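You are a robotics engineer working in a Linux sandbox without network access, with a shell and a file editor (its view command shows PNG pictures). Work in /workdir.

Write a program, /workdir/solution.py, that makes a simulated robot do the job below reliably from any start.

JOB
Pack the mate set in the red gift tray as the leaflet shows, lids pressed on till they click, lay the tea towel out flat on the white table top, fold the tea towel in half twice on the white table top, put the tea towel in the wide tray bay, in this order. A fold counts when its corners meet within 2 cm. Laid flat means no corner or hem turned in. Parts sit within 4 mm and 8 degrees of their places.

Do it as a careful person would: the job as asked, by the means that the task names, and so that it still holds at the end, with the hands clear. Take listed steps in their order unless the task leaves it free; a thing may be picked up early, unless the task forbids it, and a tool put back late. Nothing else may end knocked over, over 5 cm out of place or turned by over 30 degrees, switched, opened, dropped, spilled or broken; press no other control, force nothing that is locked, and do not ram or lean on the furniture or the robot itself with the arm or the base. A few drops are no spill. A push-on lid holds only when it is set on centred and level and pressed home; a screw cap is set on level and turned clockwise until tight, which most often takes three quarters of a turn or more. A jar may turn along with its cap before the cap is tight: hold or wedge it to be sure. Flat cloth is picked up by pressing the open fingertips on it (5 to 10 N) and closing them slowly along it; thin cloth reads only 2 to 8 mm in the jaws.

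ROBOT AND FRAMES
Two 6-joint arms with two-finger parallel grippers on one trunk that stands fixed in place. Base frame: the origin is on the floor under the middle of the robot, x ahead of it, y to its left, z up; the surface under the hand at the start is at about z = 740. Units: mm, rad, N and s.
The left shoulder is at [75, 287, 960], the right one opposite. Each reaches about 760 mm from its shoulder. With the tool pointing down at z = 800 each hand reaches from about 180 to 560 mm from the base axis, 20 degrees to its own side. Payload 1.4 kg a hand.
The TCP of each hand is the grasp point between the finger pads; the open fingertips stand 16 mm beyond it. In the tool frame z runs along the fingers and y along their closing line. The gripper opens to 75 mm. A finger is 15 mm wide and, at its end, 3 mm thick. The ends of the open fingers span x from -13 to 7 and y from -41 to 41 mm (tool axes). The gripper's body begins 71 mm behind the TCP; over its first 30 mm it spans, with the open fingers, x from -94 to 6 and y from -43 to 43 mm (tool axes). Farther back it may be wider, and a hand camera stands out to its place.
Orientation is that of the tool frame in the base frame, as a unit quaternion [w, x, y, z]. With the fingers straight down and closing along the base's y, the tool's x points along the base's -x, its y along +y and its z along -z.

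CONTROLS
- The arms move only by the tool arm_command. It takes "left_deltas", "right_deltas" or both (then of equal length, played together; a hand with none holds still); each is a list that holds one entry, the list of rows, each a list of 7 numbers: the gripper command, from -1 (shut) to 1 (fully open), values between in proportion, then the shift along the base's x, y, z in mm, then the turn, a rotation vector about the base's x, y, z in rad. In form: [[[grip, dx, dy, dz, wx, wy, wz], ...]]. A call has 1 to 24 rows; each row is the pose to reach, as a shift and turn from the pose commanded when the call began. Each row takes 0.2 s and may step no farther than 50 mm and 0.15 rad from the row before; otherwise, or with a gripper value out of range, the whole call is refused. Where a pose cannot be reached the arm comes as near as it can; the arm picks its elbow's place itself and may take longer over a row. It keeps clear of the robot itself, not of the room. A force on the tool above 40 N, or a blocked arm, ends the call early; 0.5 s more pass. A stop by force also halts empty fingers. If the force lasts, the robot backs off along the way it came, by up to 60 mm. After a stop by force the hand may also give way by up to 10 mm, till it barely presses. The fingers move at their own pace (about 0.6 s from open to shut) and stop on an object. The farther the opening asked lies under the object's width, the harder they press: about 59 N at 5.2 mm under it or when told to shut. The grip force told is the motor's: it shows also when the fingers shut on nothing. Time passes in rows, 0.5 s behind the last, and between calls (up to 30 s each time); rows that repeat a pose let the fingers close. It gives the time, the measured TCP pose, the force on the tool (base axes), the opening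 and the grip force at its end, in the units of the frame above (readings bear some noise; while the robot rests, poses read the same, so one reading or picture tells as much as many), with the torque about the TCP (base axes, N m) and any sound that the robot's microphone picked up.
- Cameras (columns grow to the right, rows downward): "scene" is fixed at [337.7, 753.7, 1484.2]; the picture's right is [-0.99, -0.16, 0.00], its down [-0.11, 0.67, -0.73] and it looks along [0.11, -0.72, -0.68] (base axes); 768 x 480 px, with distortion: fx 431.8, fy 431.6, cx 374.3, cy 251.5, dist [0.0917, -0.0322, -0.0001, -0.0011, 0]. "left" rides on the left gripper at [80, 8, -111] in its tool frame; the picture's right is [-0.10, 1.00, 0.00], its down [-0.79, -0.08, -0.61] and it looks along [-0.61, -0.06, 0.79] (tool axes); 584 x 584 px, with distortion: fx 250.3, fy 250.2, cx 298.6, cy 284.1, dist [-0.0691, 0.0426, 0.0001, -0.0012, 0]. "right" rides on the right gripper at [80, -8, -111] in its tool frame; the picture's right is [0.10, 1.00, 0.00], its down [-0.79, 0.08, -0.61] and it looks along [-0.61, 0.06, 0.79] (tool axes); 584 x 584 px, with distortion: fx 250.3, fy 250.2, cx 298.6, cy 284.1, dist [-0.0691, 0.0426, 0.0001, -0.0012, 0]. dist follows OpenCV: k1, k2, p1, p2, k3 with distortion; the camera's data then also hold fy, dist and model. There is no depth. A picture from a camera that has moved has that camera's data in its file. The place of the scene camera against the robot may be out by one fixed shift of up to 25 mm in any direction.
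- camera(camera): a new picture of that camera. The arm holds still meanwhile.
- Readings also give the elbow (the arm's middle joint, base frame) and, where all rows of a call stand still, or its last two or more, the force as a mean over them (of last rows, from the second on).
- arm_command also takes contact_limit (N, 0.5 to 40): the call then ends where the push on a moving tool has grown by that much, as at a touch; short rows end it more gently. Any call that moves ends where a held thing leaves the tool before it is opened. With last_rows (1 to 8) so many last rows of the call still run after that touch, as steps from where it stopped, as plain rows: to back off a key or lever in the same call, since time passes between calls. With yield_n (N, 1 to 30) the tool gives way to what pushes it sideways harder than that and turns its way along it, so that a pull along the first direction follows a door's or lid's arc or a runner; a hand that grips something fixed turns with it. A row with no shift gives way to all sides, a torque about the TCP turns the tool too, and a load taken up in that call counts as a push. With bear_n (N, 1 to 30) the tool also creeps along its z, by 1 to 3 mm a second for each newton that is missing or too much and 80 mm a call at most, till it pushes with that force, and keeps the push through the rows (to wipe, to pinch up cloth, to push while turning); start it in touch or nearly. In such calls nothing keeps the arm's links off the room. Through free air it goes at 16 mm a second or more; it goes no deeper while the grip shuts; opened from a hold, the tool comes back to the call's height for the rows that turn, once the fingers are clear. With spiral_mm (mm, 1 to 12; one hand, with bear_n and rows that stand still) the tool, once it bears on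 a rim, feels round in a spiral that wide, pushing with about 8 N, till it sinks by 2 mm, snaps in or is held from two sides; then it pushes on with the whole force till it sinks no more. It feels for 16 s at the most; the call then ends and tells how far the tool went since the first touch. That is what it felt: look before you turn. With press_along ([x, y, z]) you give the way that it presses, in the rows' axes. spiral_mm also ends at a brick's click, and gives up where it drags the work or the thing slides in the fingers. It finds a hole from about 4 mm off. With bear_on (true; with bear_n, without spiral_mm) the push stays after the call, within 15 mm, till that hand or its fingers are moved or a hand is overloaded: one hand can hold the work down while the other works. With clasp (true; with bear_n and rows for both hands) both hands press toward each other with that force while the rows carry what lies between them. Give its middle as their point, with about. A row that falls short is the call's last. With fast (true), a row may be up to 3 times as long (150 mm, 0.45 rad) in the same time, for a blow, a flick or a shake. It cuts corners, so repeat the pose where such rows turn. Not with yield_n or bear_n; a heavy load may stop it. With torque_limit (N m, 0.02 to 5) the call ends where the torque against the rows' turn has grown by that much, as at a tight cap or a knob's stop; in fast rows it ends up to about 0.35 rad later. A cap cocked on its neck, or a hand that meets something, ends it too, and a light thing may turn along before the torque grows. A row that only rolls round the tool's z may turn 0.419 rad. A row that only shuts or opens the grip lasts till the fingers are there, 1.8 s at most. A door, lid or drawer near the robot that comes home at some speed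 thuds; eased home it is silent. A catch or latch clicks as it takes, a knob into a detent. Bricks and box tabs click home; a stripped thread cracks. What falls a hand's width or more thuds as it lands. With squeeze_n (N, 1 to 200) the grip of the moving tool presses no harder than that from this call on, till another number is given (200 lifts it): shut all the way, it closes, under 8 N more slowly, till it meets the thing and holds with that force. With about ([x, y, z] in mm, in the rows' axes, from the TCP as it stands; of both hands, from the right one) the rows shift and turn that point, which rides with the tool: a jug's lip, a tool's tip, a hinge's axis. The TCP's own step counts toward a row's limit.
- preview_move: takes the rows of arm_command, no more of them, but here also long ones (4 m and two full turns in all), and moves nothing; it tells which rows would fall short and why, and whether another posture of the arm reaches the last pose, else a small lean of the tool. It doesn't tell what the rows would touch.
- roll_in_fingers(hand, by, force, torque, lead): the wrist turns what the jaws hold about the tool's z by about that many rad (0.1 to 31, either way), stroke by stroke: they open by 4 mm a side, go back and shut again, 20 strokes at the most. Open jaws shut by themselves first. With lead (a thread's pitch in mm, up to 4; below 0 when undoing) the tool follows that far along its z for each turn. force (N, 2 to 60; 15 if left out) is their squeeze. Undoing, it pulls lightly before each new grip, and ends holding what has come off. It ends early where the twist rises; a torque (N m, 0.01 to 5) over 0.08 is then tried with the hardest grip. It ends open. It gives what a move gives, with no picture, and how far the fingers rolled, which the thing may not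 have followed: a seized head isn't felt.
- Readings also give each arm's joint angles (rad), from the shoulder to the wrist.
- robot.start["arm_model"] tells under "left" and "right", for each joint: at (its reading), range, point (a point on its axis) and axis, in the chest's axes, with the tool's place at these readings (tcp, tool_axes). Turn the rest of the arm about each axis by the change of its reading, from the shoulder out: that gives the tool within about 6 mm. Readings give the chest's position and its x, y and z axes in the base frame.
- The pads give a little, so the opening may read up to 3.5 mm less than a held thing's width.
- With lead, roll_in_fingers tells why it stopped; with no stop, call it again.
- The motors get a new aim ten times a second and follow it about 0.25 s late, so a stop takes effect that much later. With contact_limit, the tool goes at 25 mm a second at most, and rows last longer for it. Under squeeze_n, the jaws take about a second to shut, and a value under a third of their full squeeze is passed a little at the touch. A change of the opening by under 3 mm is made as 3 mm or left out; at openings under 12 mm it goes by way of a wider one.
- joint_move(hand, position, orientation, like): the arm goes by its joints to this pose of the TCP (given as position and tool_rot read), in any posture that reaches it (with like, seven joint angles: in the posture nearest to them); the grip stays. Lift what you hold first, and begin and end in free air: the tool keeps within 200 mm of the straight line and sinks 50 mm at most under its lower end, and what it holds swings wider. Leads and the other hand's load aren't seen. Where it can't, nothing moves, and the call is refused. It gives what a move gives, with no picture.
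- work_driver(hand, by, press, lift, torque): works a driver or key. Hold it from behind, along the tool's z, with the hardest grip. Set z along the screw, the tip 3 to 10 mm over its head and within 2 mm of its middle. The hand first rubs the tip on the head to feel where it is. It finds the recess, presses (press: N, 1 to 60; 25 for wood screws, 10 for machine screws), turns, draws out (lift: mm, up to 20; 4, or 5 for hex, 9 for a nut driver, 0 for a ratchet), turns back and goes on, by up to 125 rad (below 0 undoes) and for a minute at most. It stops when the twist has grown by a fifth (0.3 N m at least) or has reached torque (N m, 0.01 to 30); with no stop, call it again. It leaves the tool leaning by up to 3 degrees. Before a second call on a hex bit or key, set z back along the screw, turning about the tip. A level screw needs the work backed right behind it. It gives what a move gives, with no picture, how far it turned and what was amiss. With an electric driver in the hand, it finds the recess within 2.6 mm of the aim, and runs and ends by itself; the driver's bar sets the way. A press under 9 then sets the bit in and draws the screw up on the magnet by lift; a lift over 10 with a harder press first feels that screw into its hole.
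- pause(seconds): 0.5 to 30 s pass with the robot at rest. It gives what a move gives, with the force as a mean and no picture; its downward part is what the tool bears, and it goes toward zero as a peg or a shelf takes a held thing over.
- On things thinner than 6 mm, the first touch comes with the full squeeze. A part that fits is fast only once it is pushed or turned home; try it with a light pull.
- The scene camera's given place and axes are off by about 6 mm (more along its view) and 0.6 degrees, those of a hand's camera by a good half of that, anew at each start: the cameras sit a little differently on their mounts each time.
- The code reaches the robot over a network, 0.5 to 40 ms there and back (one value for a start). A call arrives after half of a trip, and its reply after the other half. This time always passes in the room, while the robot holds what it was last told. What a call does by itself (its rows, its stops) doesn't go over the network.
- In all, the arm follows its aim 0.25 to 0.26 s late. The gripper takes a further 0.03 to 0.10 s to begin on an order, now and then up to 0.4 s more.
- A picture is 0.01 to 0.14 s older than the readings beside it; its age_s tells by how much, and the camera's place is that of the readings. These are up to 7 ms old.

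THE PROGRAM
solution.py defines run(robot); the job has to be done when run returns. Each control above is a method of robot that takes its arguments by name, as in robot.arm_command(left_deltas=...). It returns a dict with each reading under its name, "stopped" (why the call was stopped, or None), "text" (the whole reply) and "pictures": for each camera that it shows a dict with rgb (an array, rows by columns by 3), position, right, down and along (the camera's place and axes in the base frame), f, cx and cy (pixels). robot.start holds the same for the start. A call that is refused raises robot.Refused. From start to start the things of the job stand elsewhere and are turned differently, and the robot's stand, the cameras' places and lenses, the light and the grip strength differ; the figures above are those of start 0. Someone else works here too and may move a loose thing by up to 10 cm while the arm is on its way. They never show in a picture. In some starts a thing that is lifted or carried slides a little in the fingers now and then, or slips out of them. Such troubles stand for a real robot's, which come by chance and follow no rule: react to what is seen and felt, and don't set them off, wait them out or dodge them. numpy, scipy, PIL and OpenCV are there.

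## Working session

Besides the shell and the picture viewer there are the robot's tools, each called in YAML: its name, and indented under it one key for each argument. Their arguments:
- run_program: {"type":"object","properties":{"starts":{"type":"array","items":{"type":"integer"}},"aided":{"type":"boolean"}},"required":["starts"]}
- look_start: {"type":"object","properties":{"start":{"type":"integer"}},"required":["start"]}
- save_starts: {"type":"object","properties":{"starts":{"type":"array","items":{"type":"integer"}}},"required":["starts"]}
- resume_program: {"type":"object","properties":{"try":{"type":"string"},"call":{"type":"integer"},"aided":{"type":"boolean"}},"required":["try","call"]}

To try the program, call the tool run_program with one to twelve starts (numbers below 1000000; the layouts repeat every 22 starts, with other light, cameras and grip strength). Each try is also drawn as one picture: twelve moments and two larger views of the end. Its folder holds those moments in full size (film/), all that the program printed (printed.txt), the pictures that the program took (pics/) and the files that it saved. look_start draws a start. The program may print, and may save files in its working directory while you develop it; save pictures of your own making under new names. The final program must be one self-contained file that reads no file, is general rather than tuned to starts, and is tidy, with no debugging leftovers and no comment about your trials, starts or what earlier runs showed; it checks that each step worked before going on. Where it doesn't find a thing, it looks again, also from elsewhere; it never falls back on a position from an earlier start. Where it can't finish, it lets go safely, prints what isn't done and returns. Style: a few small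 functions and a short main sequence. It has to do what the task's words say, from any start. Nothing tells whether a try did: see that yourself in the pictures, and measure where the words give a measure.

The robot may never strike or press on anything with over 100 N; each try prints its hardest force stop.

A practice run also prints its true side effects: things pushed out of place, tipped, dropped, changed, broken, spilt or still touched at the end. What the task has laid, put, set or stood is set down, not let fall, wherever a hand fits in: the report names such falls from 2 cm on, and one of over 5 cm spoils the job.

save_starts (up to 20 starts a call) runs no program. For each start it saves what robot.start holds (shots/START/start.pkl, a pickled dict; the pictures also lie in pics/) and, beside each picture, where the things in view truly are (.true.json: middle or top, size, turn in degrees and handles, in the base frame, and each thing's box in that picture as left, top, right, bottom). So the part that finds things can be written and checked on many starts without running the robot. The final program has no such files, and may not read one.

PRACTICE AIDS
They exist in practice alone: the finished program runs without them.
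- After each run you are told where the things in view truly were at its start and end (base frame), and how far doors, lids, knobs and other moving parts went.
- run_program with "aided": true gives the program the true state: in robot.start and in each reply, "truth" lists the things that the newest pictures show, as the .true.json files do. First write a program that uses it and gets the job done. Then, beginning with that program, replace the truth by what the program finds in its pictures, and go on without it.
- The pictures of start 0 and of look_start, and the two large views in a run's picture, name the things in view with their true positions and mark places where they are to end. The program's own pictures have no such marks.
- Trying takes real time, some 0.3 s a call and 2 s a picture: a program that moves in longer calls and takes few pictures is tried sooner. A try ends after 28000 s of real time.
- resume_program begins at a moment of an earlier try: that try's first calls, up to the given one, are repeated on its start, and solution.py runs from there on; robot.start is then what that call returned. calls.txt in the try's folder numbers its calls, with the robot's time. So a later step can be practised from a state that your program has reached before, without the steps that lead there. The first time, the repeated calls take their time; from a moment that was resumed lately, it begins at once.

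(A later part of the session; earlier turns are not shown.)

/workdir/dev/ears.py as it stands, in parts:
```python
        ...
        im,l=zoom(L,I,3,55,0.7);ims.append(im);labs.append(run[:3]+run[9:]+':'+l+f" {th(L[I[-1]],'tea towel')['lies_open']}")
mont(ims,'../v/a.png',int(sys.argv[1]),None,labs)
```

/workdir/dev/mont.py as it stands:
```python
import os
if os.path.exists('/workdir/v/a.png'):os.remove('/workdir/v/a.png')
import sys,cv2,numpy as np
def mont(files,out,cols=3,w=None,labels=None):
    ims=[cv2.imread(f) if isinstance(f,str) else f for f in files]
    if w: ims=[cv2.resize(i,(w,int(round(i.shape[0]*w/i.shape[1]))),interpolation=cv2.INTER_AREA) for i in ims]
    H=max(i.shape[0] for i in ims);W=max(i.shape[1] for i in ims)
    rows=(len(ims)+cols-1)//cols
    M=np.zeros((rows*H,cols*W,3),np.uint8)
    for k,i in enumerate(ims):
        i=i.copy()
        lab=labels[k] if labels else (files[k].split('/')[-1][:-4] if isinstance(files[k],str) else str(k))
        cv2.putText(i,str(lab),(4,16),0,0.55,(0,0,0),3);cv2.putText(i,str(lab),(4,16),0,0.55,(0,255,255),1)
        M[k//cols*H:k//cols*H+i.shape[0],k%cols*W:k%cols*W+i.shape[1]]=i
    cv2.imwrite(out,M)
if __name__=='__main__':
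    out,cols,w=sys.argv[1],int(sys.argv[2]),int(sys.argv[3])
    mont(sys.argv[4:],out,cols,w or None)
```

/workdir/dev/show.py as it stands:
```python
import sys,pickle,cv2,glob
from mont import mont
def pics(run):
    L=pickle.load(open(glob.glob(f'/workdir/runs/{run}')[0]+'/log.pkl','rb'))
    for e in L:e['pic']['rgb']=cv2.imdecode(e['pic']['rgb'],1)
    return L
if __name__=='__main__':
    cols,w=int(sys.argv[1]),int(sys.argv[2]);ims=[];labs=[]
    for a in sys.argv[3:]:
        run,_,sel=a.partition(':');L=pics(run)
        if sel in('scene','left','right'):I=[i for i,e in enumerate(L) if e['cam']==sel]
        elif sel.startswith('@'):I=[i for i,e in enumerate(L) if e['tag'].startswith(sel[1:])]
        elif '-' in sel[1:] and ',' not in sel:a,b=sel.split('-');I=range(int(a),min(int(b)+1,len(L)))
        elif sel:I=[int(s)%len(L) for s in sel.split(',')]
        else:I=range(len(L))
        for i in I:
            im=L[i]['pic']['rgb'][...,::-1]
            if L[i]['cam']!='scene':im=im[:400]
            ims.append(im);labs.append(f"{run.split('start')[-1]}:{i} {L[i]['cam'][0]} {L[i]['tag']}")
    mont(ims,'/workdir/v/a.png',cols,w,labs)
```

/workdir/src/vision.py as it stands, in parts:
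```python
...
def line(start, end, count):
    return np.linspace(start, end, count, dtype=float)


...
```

View /workdir/v/a.png

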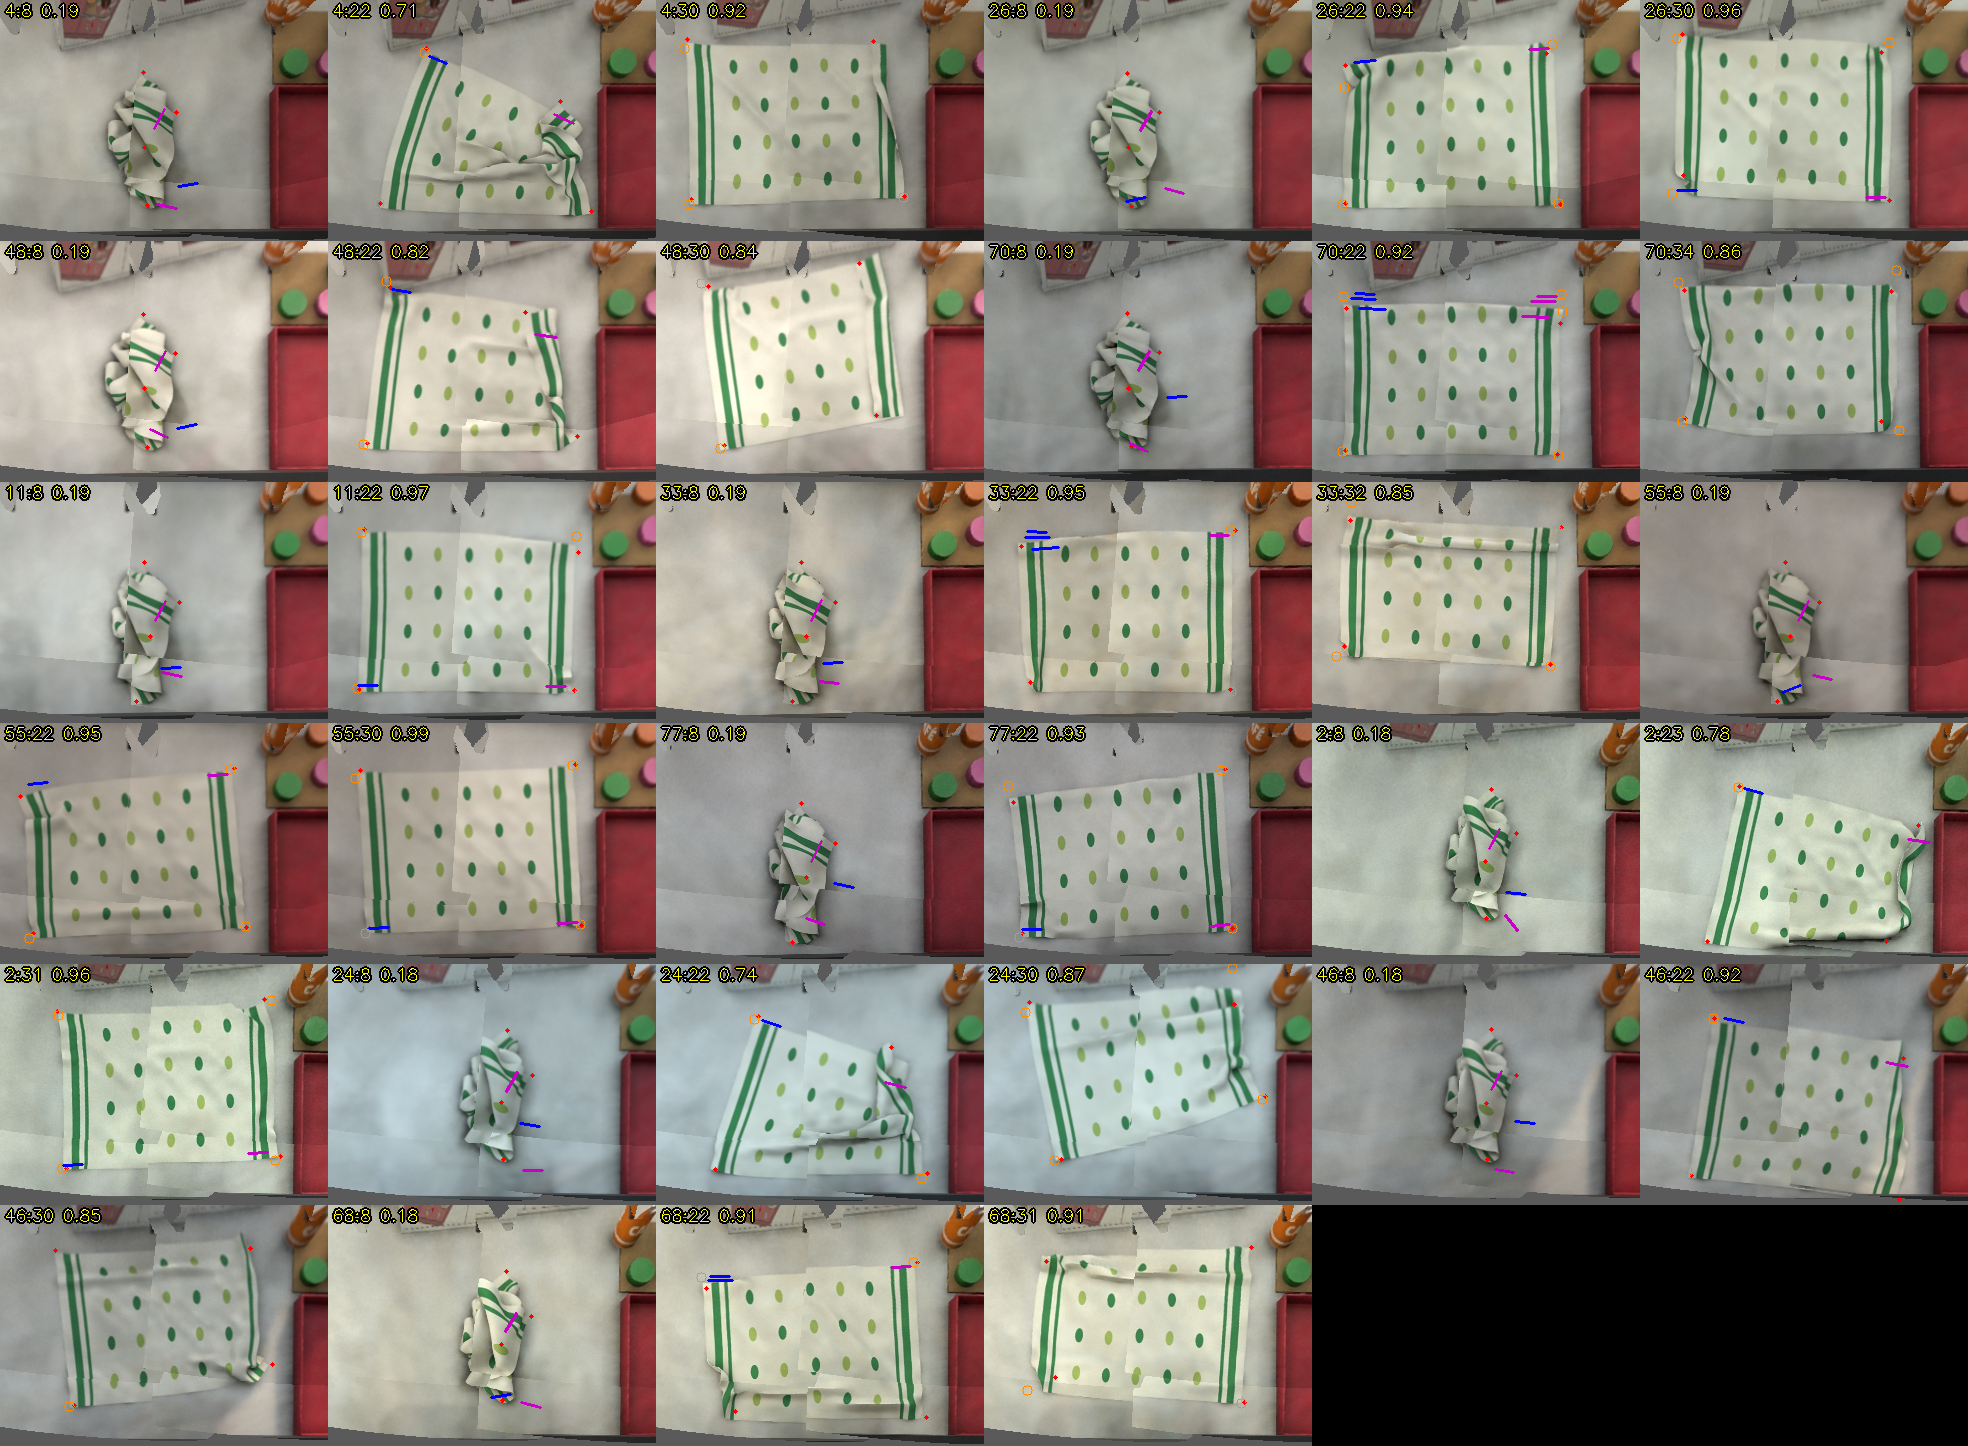

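```bash
cd /workdir && for s in 4 26 48 70 11 33 55 77 2 24 46 68; do echo "== $s"; grep -hE "PIC.*(hang|lay )|^held" runs/037_start$s/log.txt | head -9 | cut -c1-150; done; grep -n "fast" src/*.py | cut -c1-200
```

```text
== 4
held [(4.3, 11.5)]
held [(2.9, 6.1)]
held [(2.4, 50.0)]
PIC 20 scene hang [[436, 278, 876], [485, -18, 1077], [392, 11, 1125], [394, 379, 1131]] 0.16 1256.0
PIC 21 scene lay near [[559, 295, 741], [434, 0, 741], [209, -10, 742], [219, 392, 741]] 0.65 797.0
held [(2.6, 10.7)]
held [(1.9, 50.4)]
PIC 28 scene hang [[404, 410, 1155], [403, 27, 1158], [296, 27, 835], [366, 438, 820]] 0.11 1166.0
PIC 29 scene lay far [[575, 410, 754], [568, 31, 753], [223, -28, 754], [220, 441, 743]] 0.89 767.0
== 26
held [(7.4, 41.5)]
held [(2.7, 11.1)]
held [(2.0, 49.9)]
PIC 20 scene hang [[387, 430, 878], [401, -2, 838], [398, 25, 1144], [400, 407, 1133]] 0.13 1175.0
PIC 21 scene lay near [[519, 446, 741], [543, 3, 741], [214, 3, 741], [214, 412, 741]] 0.9 774.0
held [(2.2, 8.5)]
held [(2.7, 11.4)]
PIC 28 scene hang [[414, 383, 1143], [385, -4, 1125], [382, -22, 816], [354, 435, 849]] 0.15 1174.0
PIC 29 scene lay far [[569, 378, 743], [528, -7, 741], [217, -32, 741], [275, 422, 741]] 0.93 772.0
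== 48
held [(4.3, 6.7)]
held [(2.9, 4.8)]
held [(2.3, 19.2)]
PIC 20 scene hang [[427, 367, 855], [472, -49, 939], [423, 7, 1162], [401, 376, 1129]] 0.13 1200.0
PIC 21 scene lay near [[548, 366, 742], [505, 80, 743], [257, 6, 741], [215, 393, 741]] 0.76 777.0
held [(8.4, 22.1)]
held [(2.0, 8.4)]
PIC 28 scene hang [[407, 372, 1128], [382, 59, 1174], [340, 61, 864], [386, 382, 810]] 0.12 1192.0
PIC 29 scene lay far [[558, 384, 741], [544, 62, 767], [270, 36, 743], [208, 371, 742]] 0.82 791.0
== 70
held [(4.2, 50.5)]
held [(3.0, 5.5)]
held [(1.8, 50.4)]
PIC 20 scene hang [[405, 455, 847], [388, -9, 820], [375, 8, 1142], [381, 413, 1134]] 0.12 1162.0
PIC 21 scene lay near [[514, 439, 741], [477, -29, 741], [209, 6, 755], [202, 408, 750]] 0.87 771.0
held [(0.0, 39.0)]
held [(0.0, 38.5)]
held [(2.7, 50.1)]
held [(0.0, 38.2)]
== 11
held [(3.7, 6.8)]
held [(2.8, 7.0)]
held [(2.5, 14.0)]
PIC 20 scene hang [[423, 437, 855], [448, -18, 858], [399, 3, 1137], [397, 399, 1133]] 0.14 1171.0
PIC 21 scene lay near [[560, 434, 741], [512, -36, 741], [223, -3, 741], [210, 405, 741]] 0.92 765.0
held [(2.6, 8.4), (0.0, 44.4)]
held [(2.6, 13.5), (2.1, 57.5)]
== 33
held [(3.0, 56.7)]
held [(1.7, 56.5)]
held [(2.7, 9.5)]
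PIC 20 scene hang [[422, 413, 828], [440, -54, 867], [405, 26, 1135], [400, 406, 1136]] 0.12 1169.0
PIC 21 scene lay near [[523, 434, 741], [560, -38, 742], [222, 4, 741], [224, 400, 741]] 0.92 766.0
held [(2.7, 10.7)]
held [(0.0, 43.3)]
held [(0.0, 41.7)]
held [(3.2, 57.7)]
== 55
held [(2.0, 56.7)]
held [(2.0, 57.0)]
held [(2.1, 57.1)]
PIC 20 scene hang [[397, 430, 932], [410, 14, 856], [388, 22, 1129], [401, 404, 1125]] 0.15 1193.0
PIC 21 scene lay near [[497, 472, 741], [568, 4, 743], [216, 12, 742], [223, 409, 741]] 0.9 767.0
held [(2.6, 10.2)]
held [(2.4, 21.1)]
PIC 28 scene hang [[399, 407, 1143], [397, 16, 1130], [370, -38, 829], [381, 425, 833]] 0.1 1167.0
PIC 29 scene lay far [[559, 404, 741], [555, -2, 741], [217, -42, 741], [211, 426, 742]] 0.95 763.0
== 77
held [(4.1, 10.9)]
held [(3.3, 7.9)]
held [(2.6, 13.3)]
PIC 20 scene hang [[413, 420, 875], [441, -37, 870], [394, 20, 1133], [392, 394, 1140]] 0.15 1175.0
PIC 21 scene lay near [[492, 452, 741], [568, -15, 743], [223, 14, 741], [208, 392, 747]] 0.84 773.0
held [(2.6, 8.4), (7.8, 26.0)]
held [(2.6, 14.0), (0.0, 43.5)]
== 2
held [(4.6, 10.8)]
held [(2.0, 52.9)]
held [(2.8, 52.8)]
PIC 21 scene hang [[415, 320, 874], [470, -85, 991], [371, -31, 1095], [395, 380, 1155]] 0.19 1195.0
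PIC 22 scene lay near [[532, 310, 741], [445, -82, 766], [199, 1, 743], [215, 373, 746]] 0.74 775.0
held [(8.0, 42.3)]
held [(2.4, 6.6)]
PIC 29 scene hang [[394, 361, 1162], [383, -30, 1194], [267, -44, 876], [368, 379, 832]] 0.15 1194.0
PIC 30 scene lay far [[558, 359, 755], [554, -19, 791], [243, -90, 744], [215, 379, 745]] 0.91 791.0
== 24
held [(8.4, 44.1)]
held [(2.2, 53.3)]
held [(4.2, 7.6)]
PIC 20 scene hang [[435, 256, 910], [460, -103, 1074], [393, -21, 1119], [381, 373, 1155]] 0.18 1246.0
PIC 21 scene lay near [[553, 297, 741], [483, 1, 762], [207, -42, 741], [210, 371, 753]] 0.71 785.0
held [(4.4, 12.3)]
held [(1.8, 52.9)]
PIC 28 scene hang [[390, 416, 1154], [423, -20, 1095], [430, -51, 933], [374, 347, 823]] 0.14 1170.0
PIC 29 scene lay far [[552, 412, 755], [556, -18, 741], [398, -89, 741], [224, 346, 748]] 0.75 773.0
== 46
held [(3.2, 52.8)]
held [(2.9, 8.9)]
held [(2.5, 12.4)]
PIC 20 scene hang [[420, 328, 836], [412, -57, 942], [385, -27, 1074], [391, 397, 1153]] 0.17 1175.0
PIC 21 scene lay near [[545, 364, 741], [460, -52, 743], [164, -49, 741], [220, 394, 744]] 0.88 765.0
held [(2.2, 53.4)]
held [(1.4, 52.5)]
PIC 28 scene hang [[401, 370, 1149], [420, -36, 1152], [382, -72, 876], [364, 361, 826]] 0.18 1189.0
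PIC 29 scene lay far [[561, 371, 743], [572, -35, 745], [316, -71, 742], [229, 363, 741]] 0.81 781.0
== 68
held [(11.4, 52.5)]
held [(2.4, 53.6)]
held [(2.6, 12.1)]
PIC 20 scene hang [[394, 416, 929], [427, -29, 865], [403, -21, 1133], [385, 357, 1149]] 0.14 1199.0
PIC 21 scene lay near [[482, 416, 741], [541, -47, 743], [223, -38, 742], [210, 353, 750]] 0.84 768.0
held [(2.6, 8.6)]
held [(0.0, 41.0)]
held [(3.3, 12.4)]
PIC 29 scene hang [[374, 365, 1151], [393, -26, 1136], [356, -55, 830], [364, 391, 856]] 0.14 1166.0
src/hands_v2.py:214:    reply = arms[0].robot.arm_command(**rows, fast=True)
```

```bash
cd /workdir && cat src/core.py
```

```text
"""Packs the mate set in the gift tray, then spreads, folds and packs the tea towel."""
from itertools import product

import cv2
import numpy as np
from scipy.cluster.hierarchy import fclusterdata
from scipy.interpolate import CubicSpline
from scipy.ndimage import map_coordinates
from scipy.optimize import least_squares
from scipy.spatial.distance import cdist, pdist
from scipy.spatial.transform import Rotation

TABLE = 740.0
UP = np.array([0.0, 0.0, 1.0])
DOWN = np.diag([-1.0, 1.0, -1.0])


class Trouble(Exception):
    """A step could not be done."""


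# ---------------------------------------------------------------- geometry

def turn(rotvec):
    return cv2.Rodrigues(np.asarray(rotvec, float))[0]


def turn_vector(matrix):
    return Rotation.from_matrix(matrix).as_rotvec()


def about(axis, angle):
    return turn(np.eye(3)[axis] * angle)


def unit(v):
    v = np.asarray(v, float)
    return v / (np.linalg.norm(v, axis=-1, keepdims=True) + 1e-9)


def length(v):
    return np.linalg.norm(v, axis=-1)


def at(point, z):
    return np.array([point[0], point[1], z], float)


def heading(v):
    return np.degrees(np.arctan2(v[1], v[0]))


def toward(degrees):
    return np.array([np.cos(np.radians(degrees)), np.sin(np.radians(degrees)), 0.0])


def wrap(degrees, period=360):
    return (degrees + period / 2) % period - period / 2


def placed(pose, points):
    """Points of a thing's own frame, for the thing at this pose. A pose is a point and a frame."""
    return pose[0] + np.asarray(points, float) @ pose[1].T


def joined(first, second):
    return placed(first, second[0]), first[1] @ second[1]


def undone(pose):
    return -pose[0] @ pose[1], pose[1].T


def camera_pose(picture):
    left, _, right = np.linalg.svd(np.transpose([picture["right"], picture["down"], picture["along"]]))
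    return np.array(picture["position"], float), left @ right


def facing(yaw, tilt=0.0):
    """Fingers down, camera looking toward `yaw`, fingertips swung forward by `tilt` degrees."""
    return about(2, np.radians(yaw)) @ about(1, -np.radians(tilt)) @ DOWN


# ---------------------------------------------------------------- arms

JOINT_LOW = np.array([-2.4, -1.35, 0.62, -1.45, -1.4, -1.96])
JOINT_HIGH = np.array([2.4, 1.95, 2.75, 1.45, 1.4, 1.96])
STIFFNESS = np.array([50.0, 75, 80, 10, 5, 5]) * 1000  # N mm per rad
LEANS = sorted(product(range(-48, 100, 3), range(-30, 31, 10), range(-90, 91, 15)), key=lambda angles: np.abs(angles) @ [1, 1.4, 2.5])
HAND_BALLS = np.array([(x, side * y, z, radius) for side in (1, -1) for x, y, z, radius in (
    (4, 35, 12, 4), (-4, 35, 12, 4), (2, 37, -3, 4), (-14, 37, -3, 4), (0, 40, -22, 7), (-26, 40, -22, 7),
    (-4, 46, -42, 10), (-38, 46, -42, 10), (-10, 30, -84, 17), (-45, 30, -84, 17), (-80, 30, -84, 17),
    (-20, 50, -115, 25), (-70, 50, -115, 25), (80, 14, -120, 28), (35, 0, -125, 25), (60, 0, -70, 6), (42, 0, -35, 6))])


def forward(q):
    """Pose of the TCP, from the foot of the arm, at the joint angles q."""
    frame = about(2, q[0])
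    point = frame @ [20, 0, 0]
    for angle, link in ((q[1], [0, 0, 264]), (q[2] - np.pi / 2, [245, 0, 60]), (q[3] - np.pi / 2, [0, 0, -74])):
        frame = frame @ about(1, angle)
        point = point + frame @ link
    frame = frame @ about(0, q[4]) @ about(2, -q[5])
    return point + frame @ [-44, 0, -166], frame @ DOWN


def inverse(point, frame):
    """Joint angles for a pose of the TCP; beyond its reach the arm is taken as stretched."""
    wrist = point - frame @ [44, 0, 166]
    swing = np.arctan2(wrist[1], wrist[0])
    local = about(2, -swing) @ frame
    pitch = np.arctan2(local[0, 2], -local[2, 2])
    out = np.hypot(wrist[0], wrist[1]) - 20 - 74 * np.sin(pitch)
    up = wrist[2] + 74 * np.cos(pitch)
    upper, fore = 264, np.hypot(245, 60)
    bend = np.arccos(np.clip((out ** 2 + up ** 2 - upper ** 2 - fore ** 2) / (2 * upper * fore), -1, 1))
    shoulder = np.arctan2(out, up) - np.arctan2(fore * np.sin(bend), upper + fore * np.cos(bend))
    elbow = bend + np.arctan2(60, 245)
    return np.array([swing, shoulder, elbow, np.pi - pitch - shoulder - elbow,
                     np.arcsin(np.clip(local[1, 2], -1, 1)), np.arctan2(local[1, 0], local[1, 1])])


def friction(q):
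    """How far each joint stays behind its command."""
    return np.radians([0.22, max(0.52, 0.0018 * (length(forward(q)[0][:2]) - 40)), 0.48, 0.43, 0.33, 0.33])


def give(q):
    """How far each joint gives way to a push of 1 N from below."""
    return np.array([forward(q + step)[0][2] - forward(q)[0][2] for step in np.eye(6) * 0.001]) * 1000 / STIFFNESS


def off_base(pose):
    """How far the hand stays from the robot's base plate, which overhangs the table."""
    x, y, z = placed(pose, HAND_BALLS[:, :3]).T
    return (length(np.maximum(np.c_[x - 163, np.abs(y) - 475, np.abs(z - 877) - 42], 0)) - HAND_BALLS[:, 3]).min()


class Arm:
    """One arm. Its poses are true ones: the readings, corrected by what its camera has seen."""

    def __init__(self, robot, name):
        self.robot, self.name = robot, name
        self.side = 1 if name == "left" else -1
        self.foot = np.array([60.0, 300.0 * self.side, 960.0])
        self.errors = np.zeros(12)  # joint offsets, shift of the foot, turn of the camera
        self.lens_shift = np.zeros(3)
        self.white = np.full(3, 190.0)
        self.lag = self.lead = self.strain = np.zeros(6)
        self.read(robot.start)
        self.gap = self.opening
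        self.mount = joined(undone(self.pose()), camera_pose(robot.start["pictures"][name]))

    def read(self, reply):
        w, x, y, z = reply[self.name + "_tool_rot"]
        self.q = inverse(reply[self.name + "_position"] - self.foot, Rotation.from_quat([x, y, z, w]).as_matrix())
        self.opening, self.grip = reply[self.name + "_opening"], reply[self.name + "_grasp_force"]
        self.force = np.array(reply[self.name + "_wrist_force"], float)

    def pose(self, q=None, errors=None):
        errors = self.errors if errors is None else errors
        point, frame = forward((self.q if q is None else q) + errors[:6])
        return point + self.foot + errors[6:9], frame

    def eye(self, q=None, errors=None):
        """The true pose of the hand's camera."""
        errors = self.errors if errors is None else errors
        return joined(self.pose(q, errors), (self.mount[0] + self.lens_shift, self.mount[1] @ turn(errors[9:])))

    @property
    def point(self):
        return self.pose()[0]

    @property
    def frame(self):
        return self.pose()[1]

    def joints(self, point, frame):
        return inverse(point - self.foot - self.errors[6:9], frame) - self.errors[:6]

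    def reaches(self, point, frame, margin=0.0):
        q = self.joints(point, frame)
        return bool(np.all(q > JOINT_LOW + margin) and np.all(q < JOINT_HIGH - margin))

    def bearing(self, point):
        return heading(np.asarray(point)[:2] - self.foot[:2])

    def leaned(self, point, frame):
        """The frame, swung outward, sideways or round just far enough for the arm to reach the point."""
        axes = np.radians([toward(self.bearing(point) - 90), toward(self.bearing(point))])
        for least, (*lean, spin) in product((0, -15), LEANS):
            swung = turn(lean @ axes) @ about(2, np.radians(spin)) @ frame
            if self.reaches(point, swung) and off_base((point, swung)) > least:
                return swung
        raise Trouble(f"the {self.name} hand cannot reach {np.round(point)}")

    def commands(self, poses, pushes):
        """Joint angles to command for these true poses and downward pushes, each joint led by its friction."""
        q, lag, result = self.q + self.strain, self.lag - self.strain, []
        for pose, push in zip(poses, pushes):
            goal = self.joints(*pose)
            self.strain = -push * give(goal) if push else np.zeros(6)
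            lag = np.clip(lag + 8 * (goal + self.strain - q), -friction(goal), friction(goal))
            q = goal + self.strain
            result.append(q + lag)
        self.lead = lag
        return result

    def follow(self, reply, command, touching):
        """Takes in a reply and keeps track of how far the command leads each joint."""
        self.read(reply)
        self.lag, band = command - self.q, friction(self.q)
        if reply["stopped"] or not touching:
            self.lag = np.where(np.abs(self.lead) > 0.95 * band, self.lead, np.clip(self.lag, -band, band))
            self.strain = np.zeros(6)


def between(start, end, share):
    """The pose that lies this share of the way from one pose to another."""
    return (start[0] + (end[0] - start[0]) * share,
            turn(turn_vector(end[1] @ start[1].T) * share) @ start[1])


def in_rows(paths, step):
    """Cuts paths of equally many poses into rows that are no longer than `step`."""
    here = {arm: arm.pose() for arm in paths}
    rows = {arm: [] for arm in paths}
    for index in range(len(next(iter(paths.values())))):
        count = max(max(length(path[index][0] - here[arm][0]) / step,
                        length(turn_vector(path[index][1] @ here[arm][1].T)) / 0.1) for arm, path in paths.items())
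        count = max(1, int(np.ceil(count)))
        for arm, path in paths.items():
            for k in range(1, count + 1):
                point, frame = between(here[arm], path[index], k / count)
                rows[arm].append((point, frame if arm.reaches(point, frame, -0.05) else arm.leaned(point, frame)))
            here[arm] = path[index]
    return rows


def play(rows, gaps=None, pushes=None, **options):
    """Sends rows of true poses, optionally with finger gaps and downward pushes, in as many calls as it takes."""
    count = len(next(iter(rows.values())))
    touching, pushes = pushes is not None, np.zeros(count) + (0 if pushes is None else pushes)
    for first in range(0, count, 24):
        deltas, last = {}, {}
        for arm, poses in rows.items():
            origin = previous = forward(arm.q + arm.lag)
            deltas[arm.name + "_deltas"] = [lines := []]
            for k, command in enumerate(arm.commands(poses[first:first + 24], pushes[first:])):
                pose = forward(command)
                size = max(length(pose[0] - previous[0]) / 49, length(turn_vector(pose[1] @ previous[1].T)) / 0.145)
                previous = pose = between(previous, pose, 1 / max(size, 1))
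                arm.gap = gaps[arm][first + k] if gaps and arm in gaps else arm.gap
                lines.append([float(v) for v in (np.clip(arm.gap / 37.5 - 1, -1, 1), *(pose[0] - origin[0]),
                                                 *turn_vector(pose[1] @ origin[1].T))])
            last[arm] = inverse(*previous)
        reply = arm.robot.arm_command(**deltas, **options)
        for arm in rows:
            arm.follow(reply, last[arm], touching)
        note(reply, rows, first, options)  #D
        if reply["stopped"]:
            break
    return reply


def travel(paths, step=35.0, within=8.0, **options):
    """Moves one or both hands along their paths, and makes up for a miss at the end."""
    for _ in range(4):
        reply = play({arm: rows + rows[-1:] for arm, rows in in_rows(paths, step).items()}, **options)
        paths = {arm: path[-1:] for arm, path in paths.items()}
        if reply["stopped"] or all(length(arm.point - path[0][0]) < within for arm, path in paths.items()):
            break
    return reply


def move(arm, point, frame=None, **options):
    return travel({arm: [(np.asarray(point, float), arm.frame if frame is None else frame)]}, **options)


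def fingers(gaps, rows=3, **options):
    """Takes the fingers of one or both hands to these gaps while the hands hold still."""
    return play({arm: [arm.pose()] * (rows + 1) for arm in gaps},
                {arm: [*np.linspace(arm.gap, gap, rows + 1)[1:], gap] for arm, gap in gaps.items()}, **options)


def ease(*arms):
    """Takes the push off hands that press on something."""
    return play({arm: [arm.pose()] * 4 for arm in arms}, pushes=0)
```

View /workdir/start0/pics/000_scene.png

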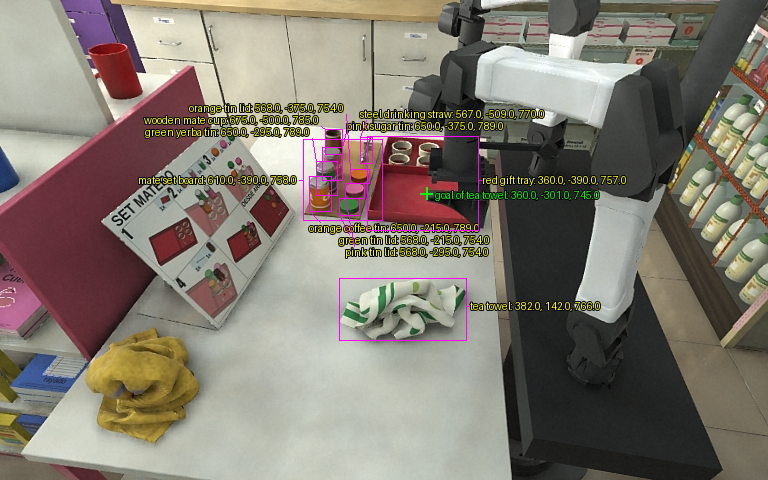

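```bash
cd /workdir && for s in 26 11 2; do echo "== $s"; grep -hE "^PIC|seen|stretch" runs/037_start$s/log.txt | awk '/T near/{f=1} f' | cut -c1-140 | head -22; done; cd dev; python3 show.py 6 330 037_start11:27-44 037_start2:35-46
```

```text
== 26
PIC 34 right T near [[584, 424, 745], [543, -13, 741], [218, -32, 741], [274, 422, 741]] 0.96 757.0
PIC 35 left T near [[584, 424, 745], [543, -13, 741], [218, -32, 741], [274, 422, 741]] 0.96 757.0
stretch 353 355
stretch 373 372
stretch 393 393
stretch 413 401
PIC 36 scene fold1 top [[444, 507, 744], [424, 50, 754], [463, 67, 890], [469, 467, 880]] 0.37 923.0
PIC 37 right T fold1 aim [[444, 507, 744], [424, 50, 754], [365, 67, 839], [377, 470, 838]] 0.47 868.0
seen None None true [300.   24.1 742. ]
PIC 38 left T fold1 aim [[444, 507, 744], [424, 50, 754], [365, 67, 839], [376, 470, 838]] 0.46 868.0
seen None None true [300.  519.2 742. ]
PIC 39 right T fold1 laid [[441, 506, 741], [422, 51, 753], [306, 67, 741], [321, 475, 741]] 0.62 768.0
PIC 40 left T fold1 laid [[441, 506, 741], [422, 51, 753], [306, 67, 741], [321, 475, 741]] 0.62 768.0
PIC 41 right T fold1 done [[441, 507, 741], [422, 51, 753], [303, 43, 741], [327, 487, 741]] 0.65 758.0
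seen None None true [303.5  45.1 742. ]
PIC 42 left T fold1 done [[441, 507, 741], [422, 51, 753], [303, 43, 741], [327, 487, 741]] 0.65 758.0
seen None None true [327.5 489.1 742. ]
PIC 43 left T layers [[427, 485, 743], [423, 52, 753], [299, 46, 741], [327, 484, 741]] 0.62 770.0
PIC 44 scene fold2 up [[417, 470, 742], [423, 51, 753], [299, 46, 741], [397, 368, 811]] 0.5 887.0
PIC 45 scene fold2 top [[366, 258, 743], [423, 51, 753], [299, 45, 741], [382, 195, 813]] 0.36 891.0
PIC 46 left T fold2 aim [[366, 258, 744], [423, 51, 753], [299, 45, 741], [381, 196, 812]] 0.36 891.0
seen [288.   45.4 745. ] 89 true [299.5  47.1 742. ]
== 11
PIC 26 right T near [[559, 434, 741], [509, -35, 741], [205, -27, 741], [208, 446, 741]] 0.97 758.0
PIC 27 left T near [[559, 434, 741], [509, -35, 741], [205, -27, 741], [208, 446, 741]] 0.97 758.0
PIC 28 right T near [[559, 452, 741], [540, -21, 741], [209, -17, 741], [206, 449, 741]] 0.96 756.0
PIC 29 left T near [[559, 452, 741], [540, -21, 741], [209, -17, 741], [206, 449, 741]] 0.96 756.0
stretch 349 346
stretch 369 369
stretch 389 380
stretch 409 385
PIC 30 scene fold1 top [[450, 502, 743], [424, 30, 744], [470, 70, 884], [476, 456, 882]] 0.34 921.0
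PIC 31 right T fold1 aim [[450, 502, 743], [424, 30, 744], [374, 69, 845], [372, 457, 840]] 0.42 875.0
seen None None true [300.   26.6 742. ]
PIC 32 left T fold1 aim [[450, 502, 743], [424, 30, 744], [374, 69, 845], [372, 457, 840]] 0.42 875.0
seen None None true [300.  505.8 742. ]
PIC 33 right T fold1 laid [[450, 502, 741], [423, 30, 741], [318, 68, 741], [321, 463, 741]] 0.58 775.0
PIC 34 left T fold1 laid [[450, 502, 741], [423, 30, 741], [318, 68, 741], [321, 463, 741]] 0.58 775.0
PIC 35 right T fold1 done [[450, 502, 741], [423, 30, 741], [306, 26, 741], [333, 482, 742]] 0.62 771.0
seen None None true [302.3  30.6 742. ]
PIC 36 left T fold1 done [[450, 502, 741], [423, 30, 741], [306, 26, 741], [333, 482, 742]] 0.62 771.0
seen None None true [329.3 486.6 742. ]
PIC 37 left T scooped [[450, 502, 741], [423, 30, 741], [306, 26, 741], [333, 482, 742]] 0.62 771.0
PIC 38 left T layers [[450, 502, 741], [423, 30, 741], [306, 26, 741], [333, 482, 742]] 0.62 771.0
== 2
PIC 35 right T near [[561, 399, 741], [587, -56, 744], [241, -91, 744], [215, 379, 745]] 0.96 752.0
PIC 36 left T near [[561, 399, 741], [587, -56, 744], [241, -91, 744], [215, 379, 745]] 0.96 752.0
PIC 37 right T near [[561, 415, 741], [591, -50, 741], [248, -78, 744], [206, 388, 744]] 0.97 751.0
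PIC 38 left T near [[561, 415, 741], [591, -50, 741], [248, -78, 744], [206, 388, 744]] 0.97 751.0
stretch 345 345
stretch 365 364
stretch 385 380
stretch 405 387
PIC 39 scene fold1 top [[352, 435, 746], [415, -7, 741], [474, 20, 877], [458, 405, 874]] 0.46 914.0
PIC 40 right T fold1 aim [[351, 435, 747], [414, -8, 741], [373, 18, 840], [363, 406, 835]] 0.4 873.0
seen None None true [300.  -33.8 742. ]
PIC 41 left T fold1 aim [[351, 435, 747], [414, -8, 741], [373, 17, 840], [363, 406, 835]] 0.4 873.0
seen None None true [345.8 429.2 742. ]
PIC 42 right T fold1 laid [[351, 435, 746], [413, -8, 741], [319, -4, 741], [367, 412, 744]] 0.46 769.0
PIC 43 left T fold1 laid [[351, 435, 746], [413, -8, 741], [319, -4, 741], [367, 412, 744]] 0.46 769.0
PIC 44 right T fold1 done [[351, 436, 746], [413, -8, 741], [314, -32, 743], [364, 415, 743]] 0.49 770.0
seen [315.  -36.4 745. ] 93 true [308.8 -37.8 742. ]
PIC 45 left T fold1 done [[351, 436, 746], [413, -8, 741], [314, -32, 743], [364, 415, 743]] 0.49 770.0
seen [360.  429.1 745. ] -86 true [345.8 430.2 742. ]
PIC 46 left T scooped [[353, 436, 744], [413, -8, 741], [314, -32, 743], [365, 415, 743]] 0.49 770.0
PIC 47 left T layers [[351, 438, 746], [413, -8, 741], [314, -32, 743], [362, 418, 743]] 0.49 770.0
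PIC 48 scene fold2 up [[474, 362, 751], [412, -8, 741], [314, -30, 743], [436, 355, 767]] 0.43 904.0
```

View /workdir/v/a.png

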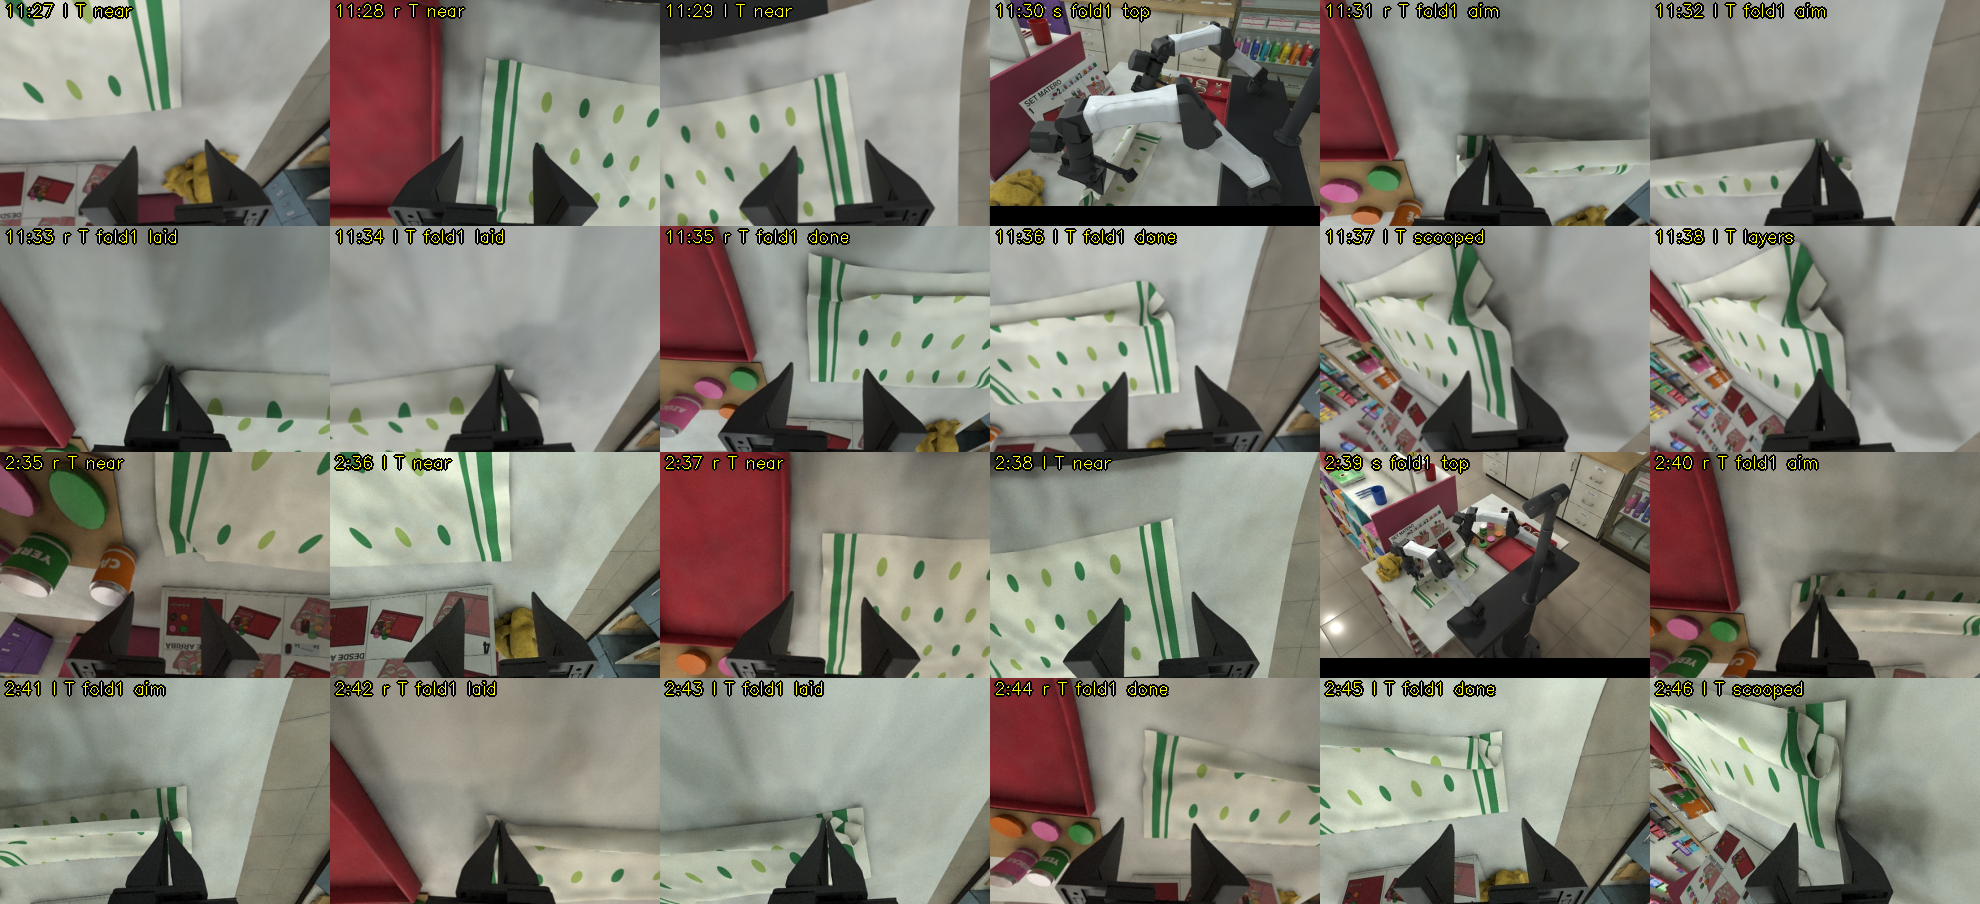

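```bash
mkdir -p /workdir/dev && cd /workdir/dev && cat > chain.py <<'EOF'
"""2-D elastic-plastic chain, batched. rows: (B,T,3) = x, z, direction of the first cell (deg); 0.2 s a row."""
import numpy as np, cv2
G=9810.; YIELD=np.radians(70)
def sim(rows,K=1.,mu=.5,drag=0.,sets=None,n=12,l=28.8,start=None,tau=.09,free_after=None,every=.1,dt=5e-4,settle=1.,visc=.5,clamp=1.):
    rows=np.asarray(rows,float); rows=rows if rows.ndim==3 else rows[None]
    B=max(len(rows),*(np.size(v) for v in (K,mu,drag,clamp)),1 if sets is None else len(sets)); rows=np.broadcast_to(rows,(B,*rows.shape[1:]))
    K,mu,drag,clamp=[np.broadcast_to(np.asarray(v,float),B)[:,None] for v in (K,mu,drag,clamp)]
    rest=np.zeros((B,n)); 
    if sets is not None: rest[:,1:]=np.radians(sets)
    h=rows[:,0].copy(); h2=h.copy()
    p=(h[:,0]+1j*h[:,1])[:,None]+(-1j*l*np.arange(n+1) if start is None else start)
    v=np.zeros_like(p); m=np.ones(n+1); m[-1]=.6; out=[]; T=(rows.shape[1]-1)*.2
    t=-settle; old=None; nxt=0
    while t<T+.8:
        s=np.clip(t/.2,0,rows.shape[1]-1-1e-9); i=int(s); aim=rows[:,i]+(rows[:,i+1]-rows[:,i])*(s-i)
        h2+=(aim-h2)*dt/tau; h+=(h2-h)*dt/tau
        d=np.diff(p,axis=1); L=np.abs(d); u=d/L
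        held=free_after is None or t<free_after
        ang=np.angle(u/np.concatenate([np.exp(1j*np.radians(h[:,2:3])),u[:,:-1]],1))
        if old is None: old=ang
        ang=old+(ang-old+np.pi)%(2*np.pi)-np.pi
        rest=np.clip(rest,ang-YIELD,ang+YIELD)
        M=K*G*l*(ang-rest+.004*(ang-old)/dt)+ (np.abs(ang)>3.05)*np.sign(ang)*(np.abs(ang)-3.05)*G*l*60; old=ang
        M[:,0]*=clamp[:,0]*held
        tq=-M.copy(); tq[:,:-1]+=M[:,1:]
        f=1j*u*tq/l-u*(6e5*(L-l)+150*(np.diff(v,axis=1)*u.conj()).real)
        F=np.zeros_like(p); F[:,1:]+=f; F[:,:-1]-=f
        nrm=1j*np.concatenate([u,u[:,-1:]],1); vn=(v*nrm.conj()).real
        v=v+dt*(F/m-1j*G-drag*np.abs(vn)*vn*nrm-(visc if t>-.1 else 8)*v)
        j=np.maximum(0,-(v.imag+np.maximum(p.imag-1,0)/dt)); vx=v.real-np.clip(v.real,-mu*j,mu*j)
        v=vx+1j*(v.imag+j)
        if held: v[:,0]=(h[:,0]+1j*h[:,1]-p[:,0])/dt
        p=p+dt*v; t+=dt
        if t>=nxt: out.append(p.copy()); nxt+=every
    return np.array(out),np.degrees(rest)
def in_rows(way,step=25):
    way=np.array(way,float); r=[way[0]]
    for w in way[1:]:
        c=max(1,int(np.ceil(np.hypot(*(w-r[-1])[:2])/step))); a=r[-1]; r+=[a+(w-a)*k/c for k in range(1,c+1)]
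    return np.array(r)
def plot(P,idx,labs,cols=4,x0=100,x1=760,z1=480,sc=.62,name='../v/a.png'):
    ims=[]
    for b,lab in zip(idx,labs):
        im=np.full((int(z1*sc)+10,int((x1-x0)*sc),3),255,np.uint8); px=lambda q:np.c_[(q.real-x0)*sc,(z1-q.imag)*sc].astype(np.int32)
        for x in range(200,x1,100): cv2.line(im,*map(tuple,px(np.array([x,x+z1*1j])).tolist()),(230,230,230))
        cv2.polylines(im,[px(np.array([100+95j,163+95j,163+180j,100+180j]))],0,(0,0,0)); cv2.polylines(im,[px(np.array([560,740+266j]))],0,(0,160,0))
        for k,q in enumerate(P[:,b]): c=int(220*k/len(P)); cv2.polylines(im,[px(q)],0,(255-c,170,c+30),1,cv2.LINE_AA)
        cv2.polylines(im,[px(P[-1,b])],0,(0,0,0),2,cv2.LINE_AA); cv2.putText(im,lab,(3,14),0,.45,(0,0,0)); ims.append(im)
    ims+=[ims[0]*0+255]*(-len(ims)%cols)
    cv2.imwrite(name,np.vstack([np.hstack(ims[i:i+cols]) for i in range(0,len(ims),cols)]))
EOF
cat > ch1.py <<'EOF'
from chain import *
import itertools,time
way=[(280,410,0),(280,355,0),(280,355,0),(280,355,0),(313,332,0),(374,301,0),(501,201,0),(515,160,0),(460,160,0),(410,142,0),(375,120,0),(350,85,0),(320,35,0),(312,12,0)]
r=in_rows(way); r[:,1]+=0
C=list(itertools.product((.3,.6,1.2,2.4),(.2,.35,.6,1.)))
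t=time.time();P,rest=sim(r,K=[c[0] for c in C],mu=[c[1] for c in C],every=.4);print(time.time()-t)
plot(P,range(16),[f'K{c[0]} mu{c[1]} tip {P[-1,b,-1].real:.0f} far {P[-1,b].real.max():.0f} h{P[-1,b].imag.max():.0f}' for b,c in enumerate(C)])
EOF
python3 ch1.py
```

```text
1.8071398735046387
```

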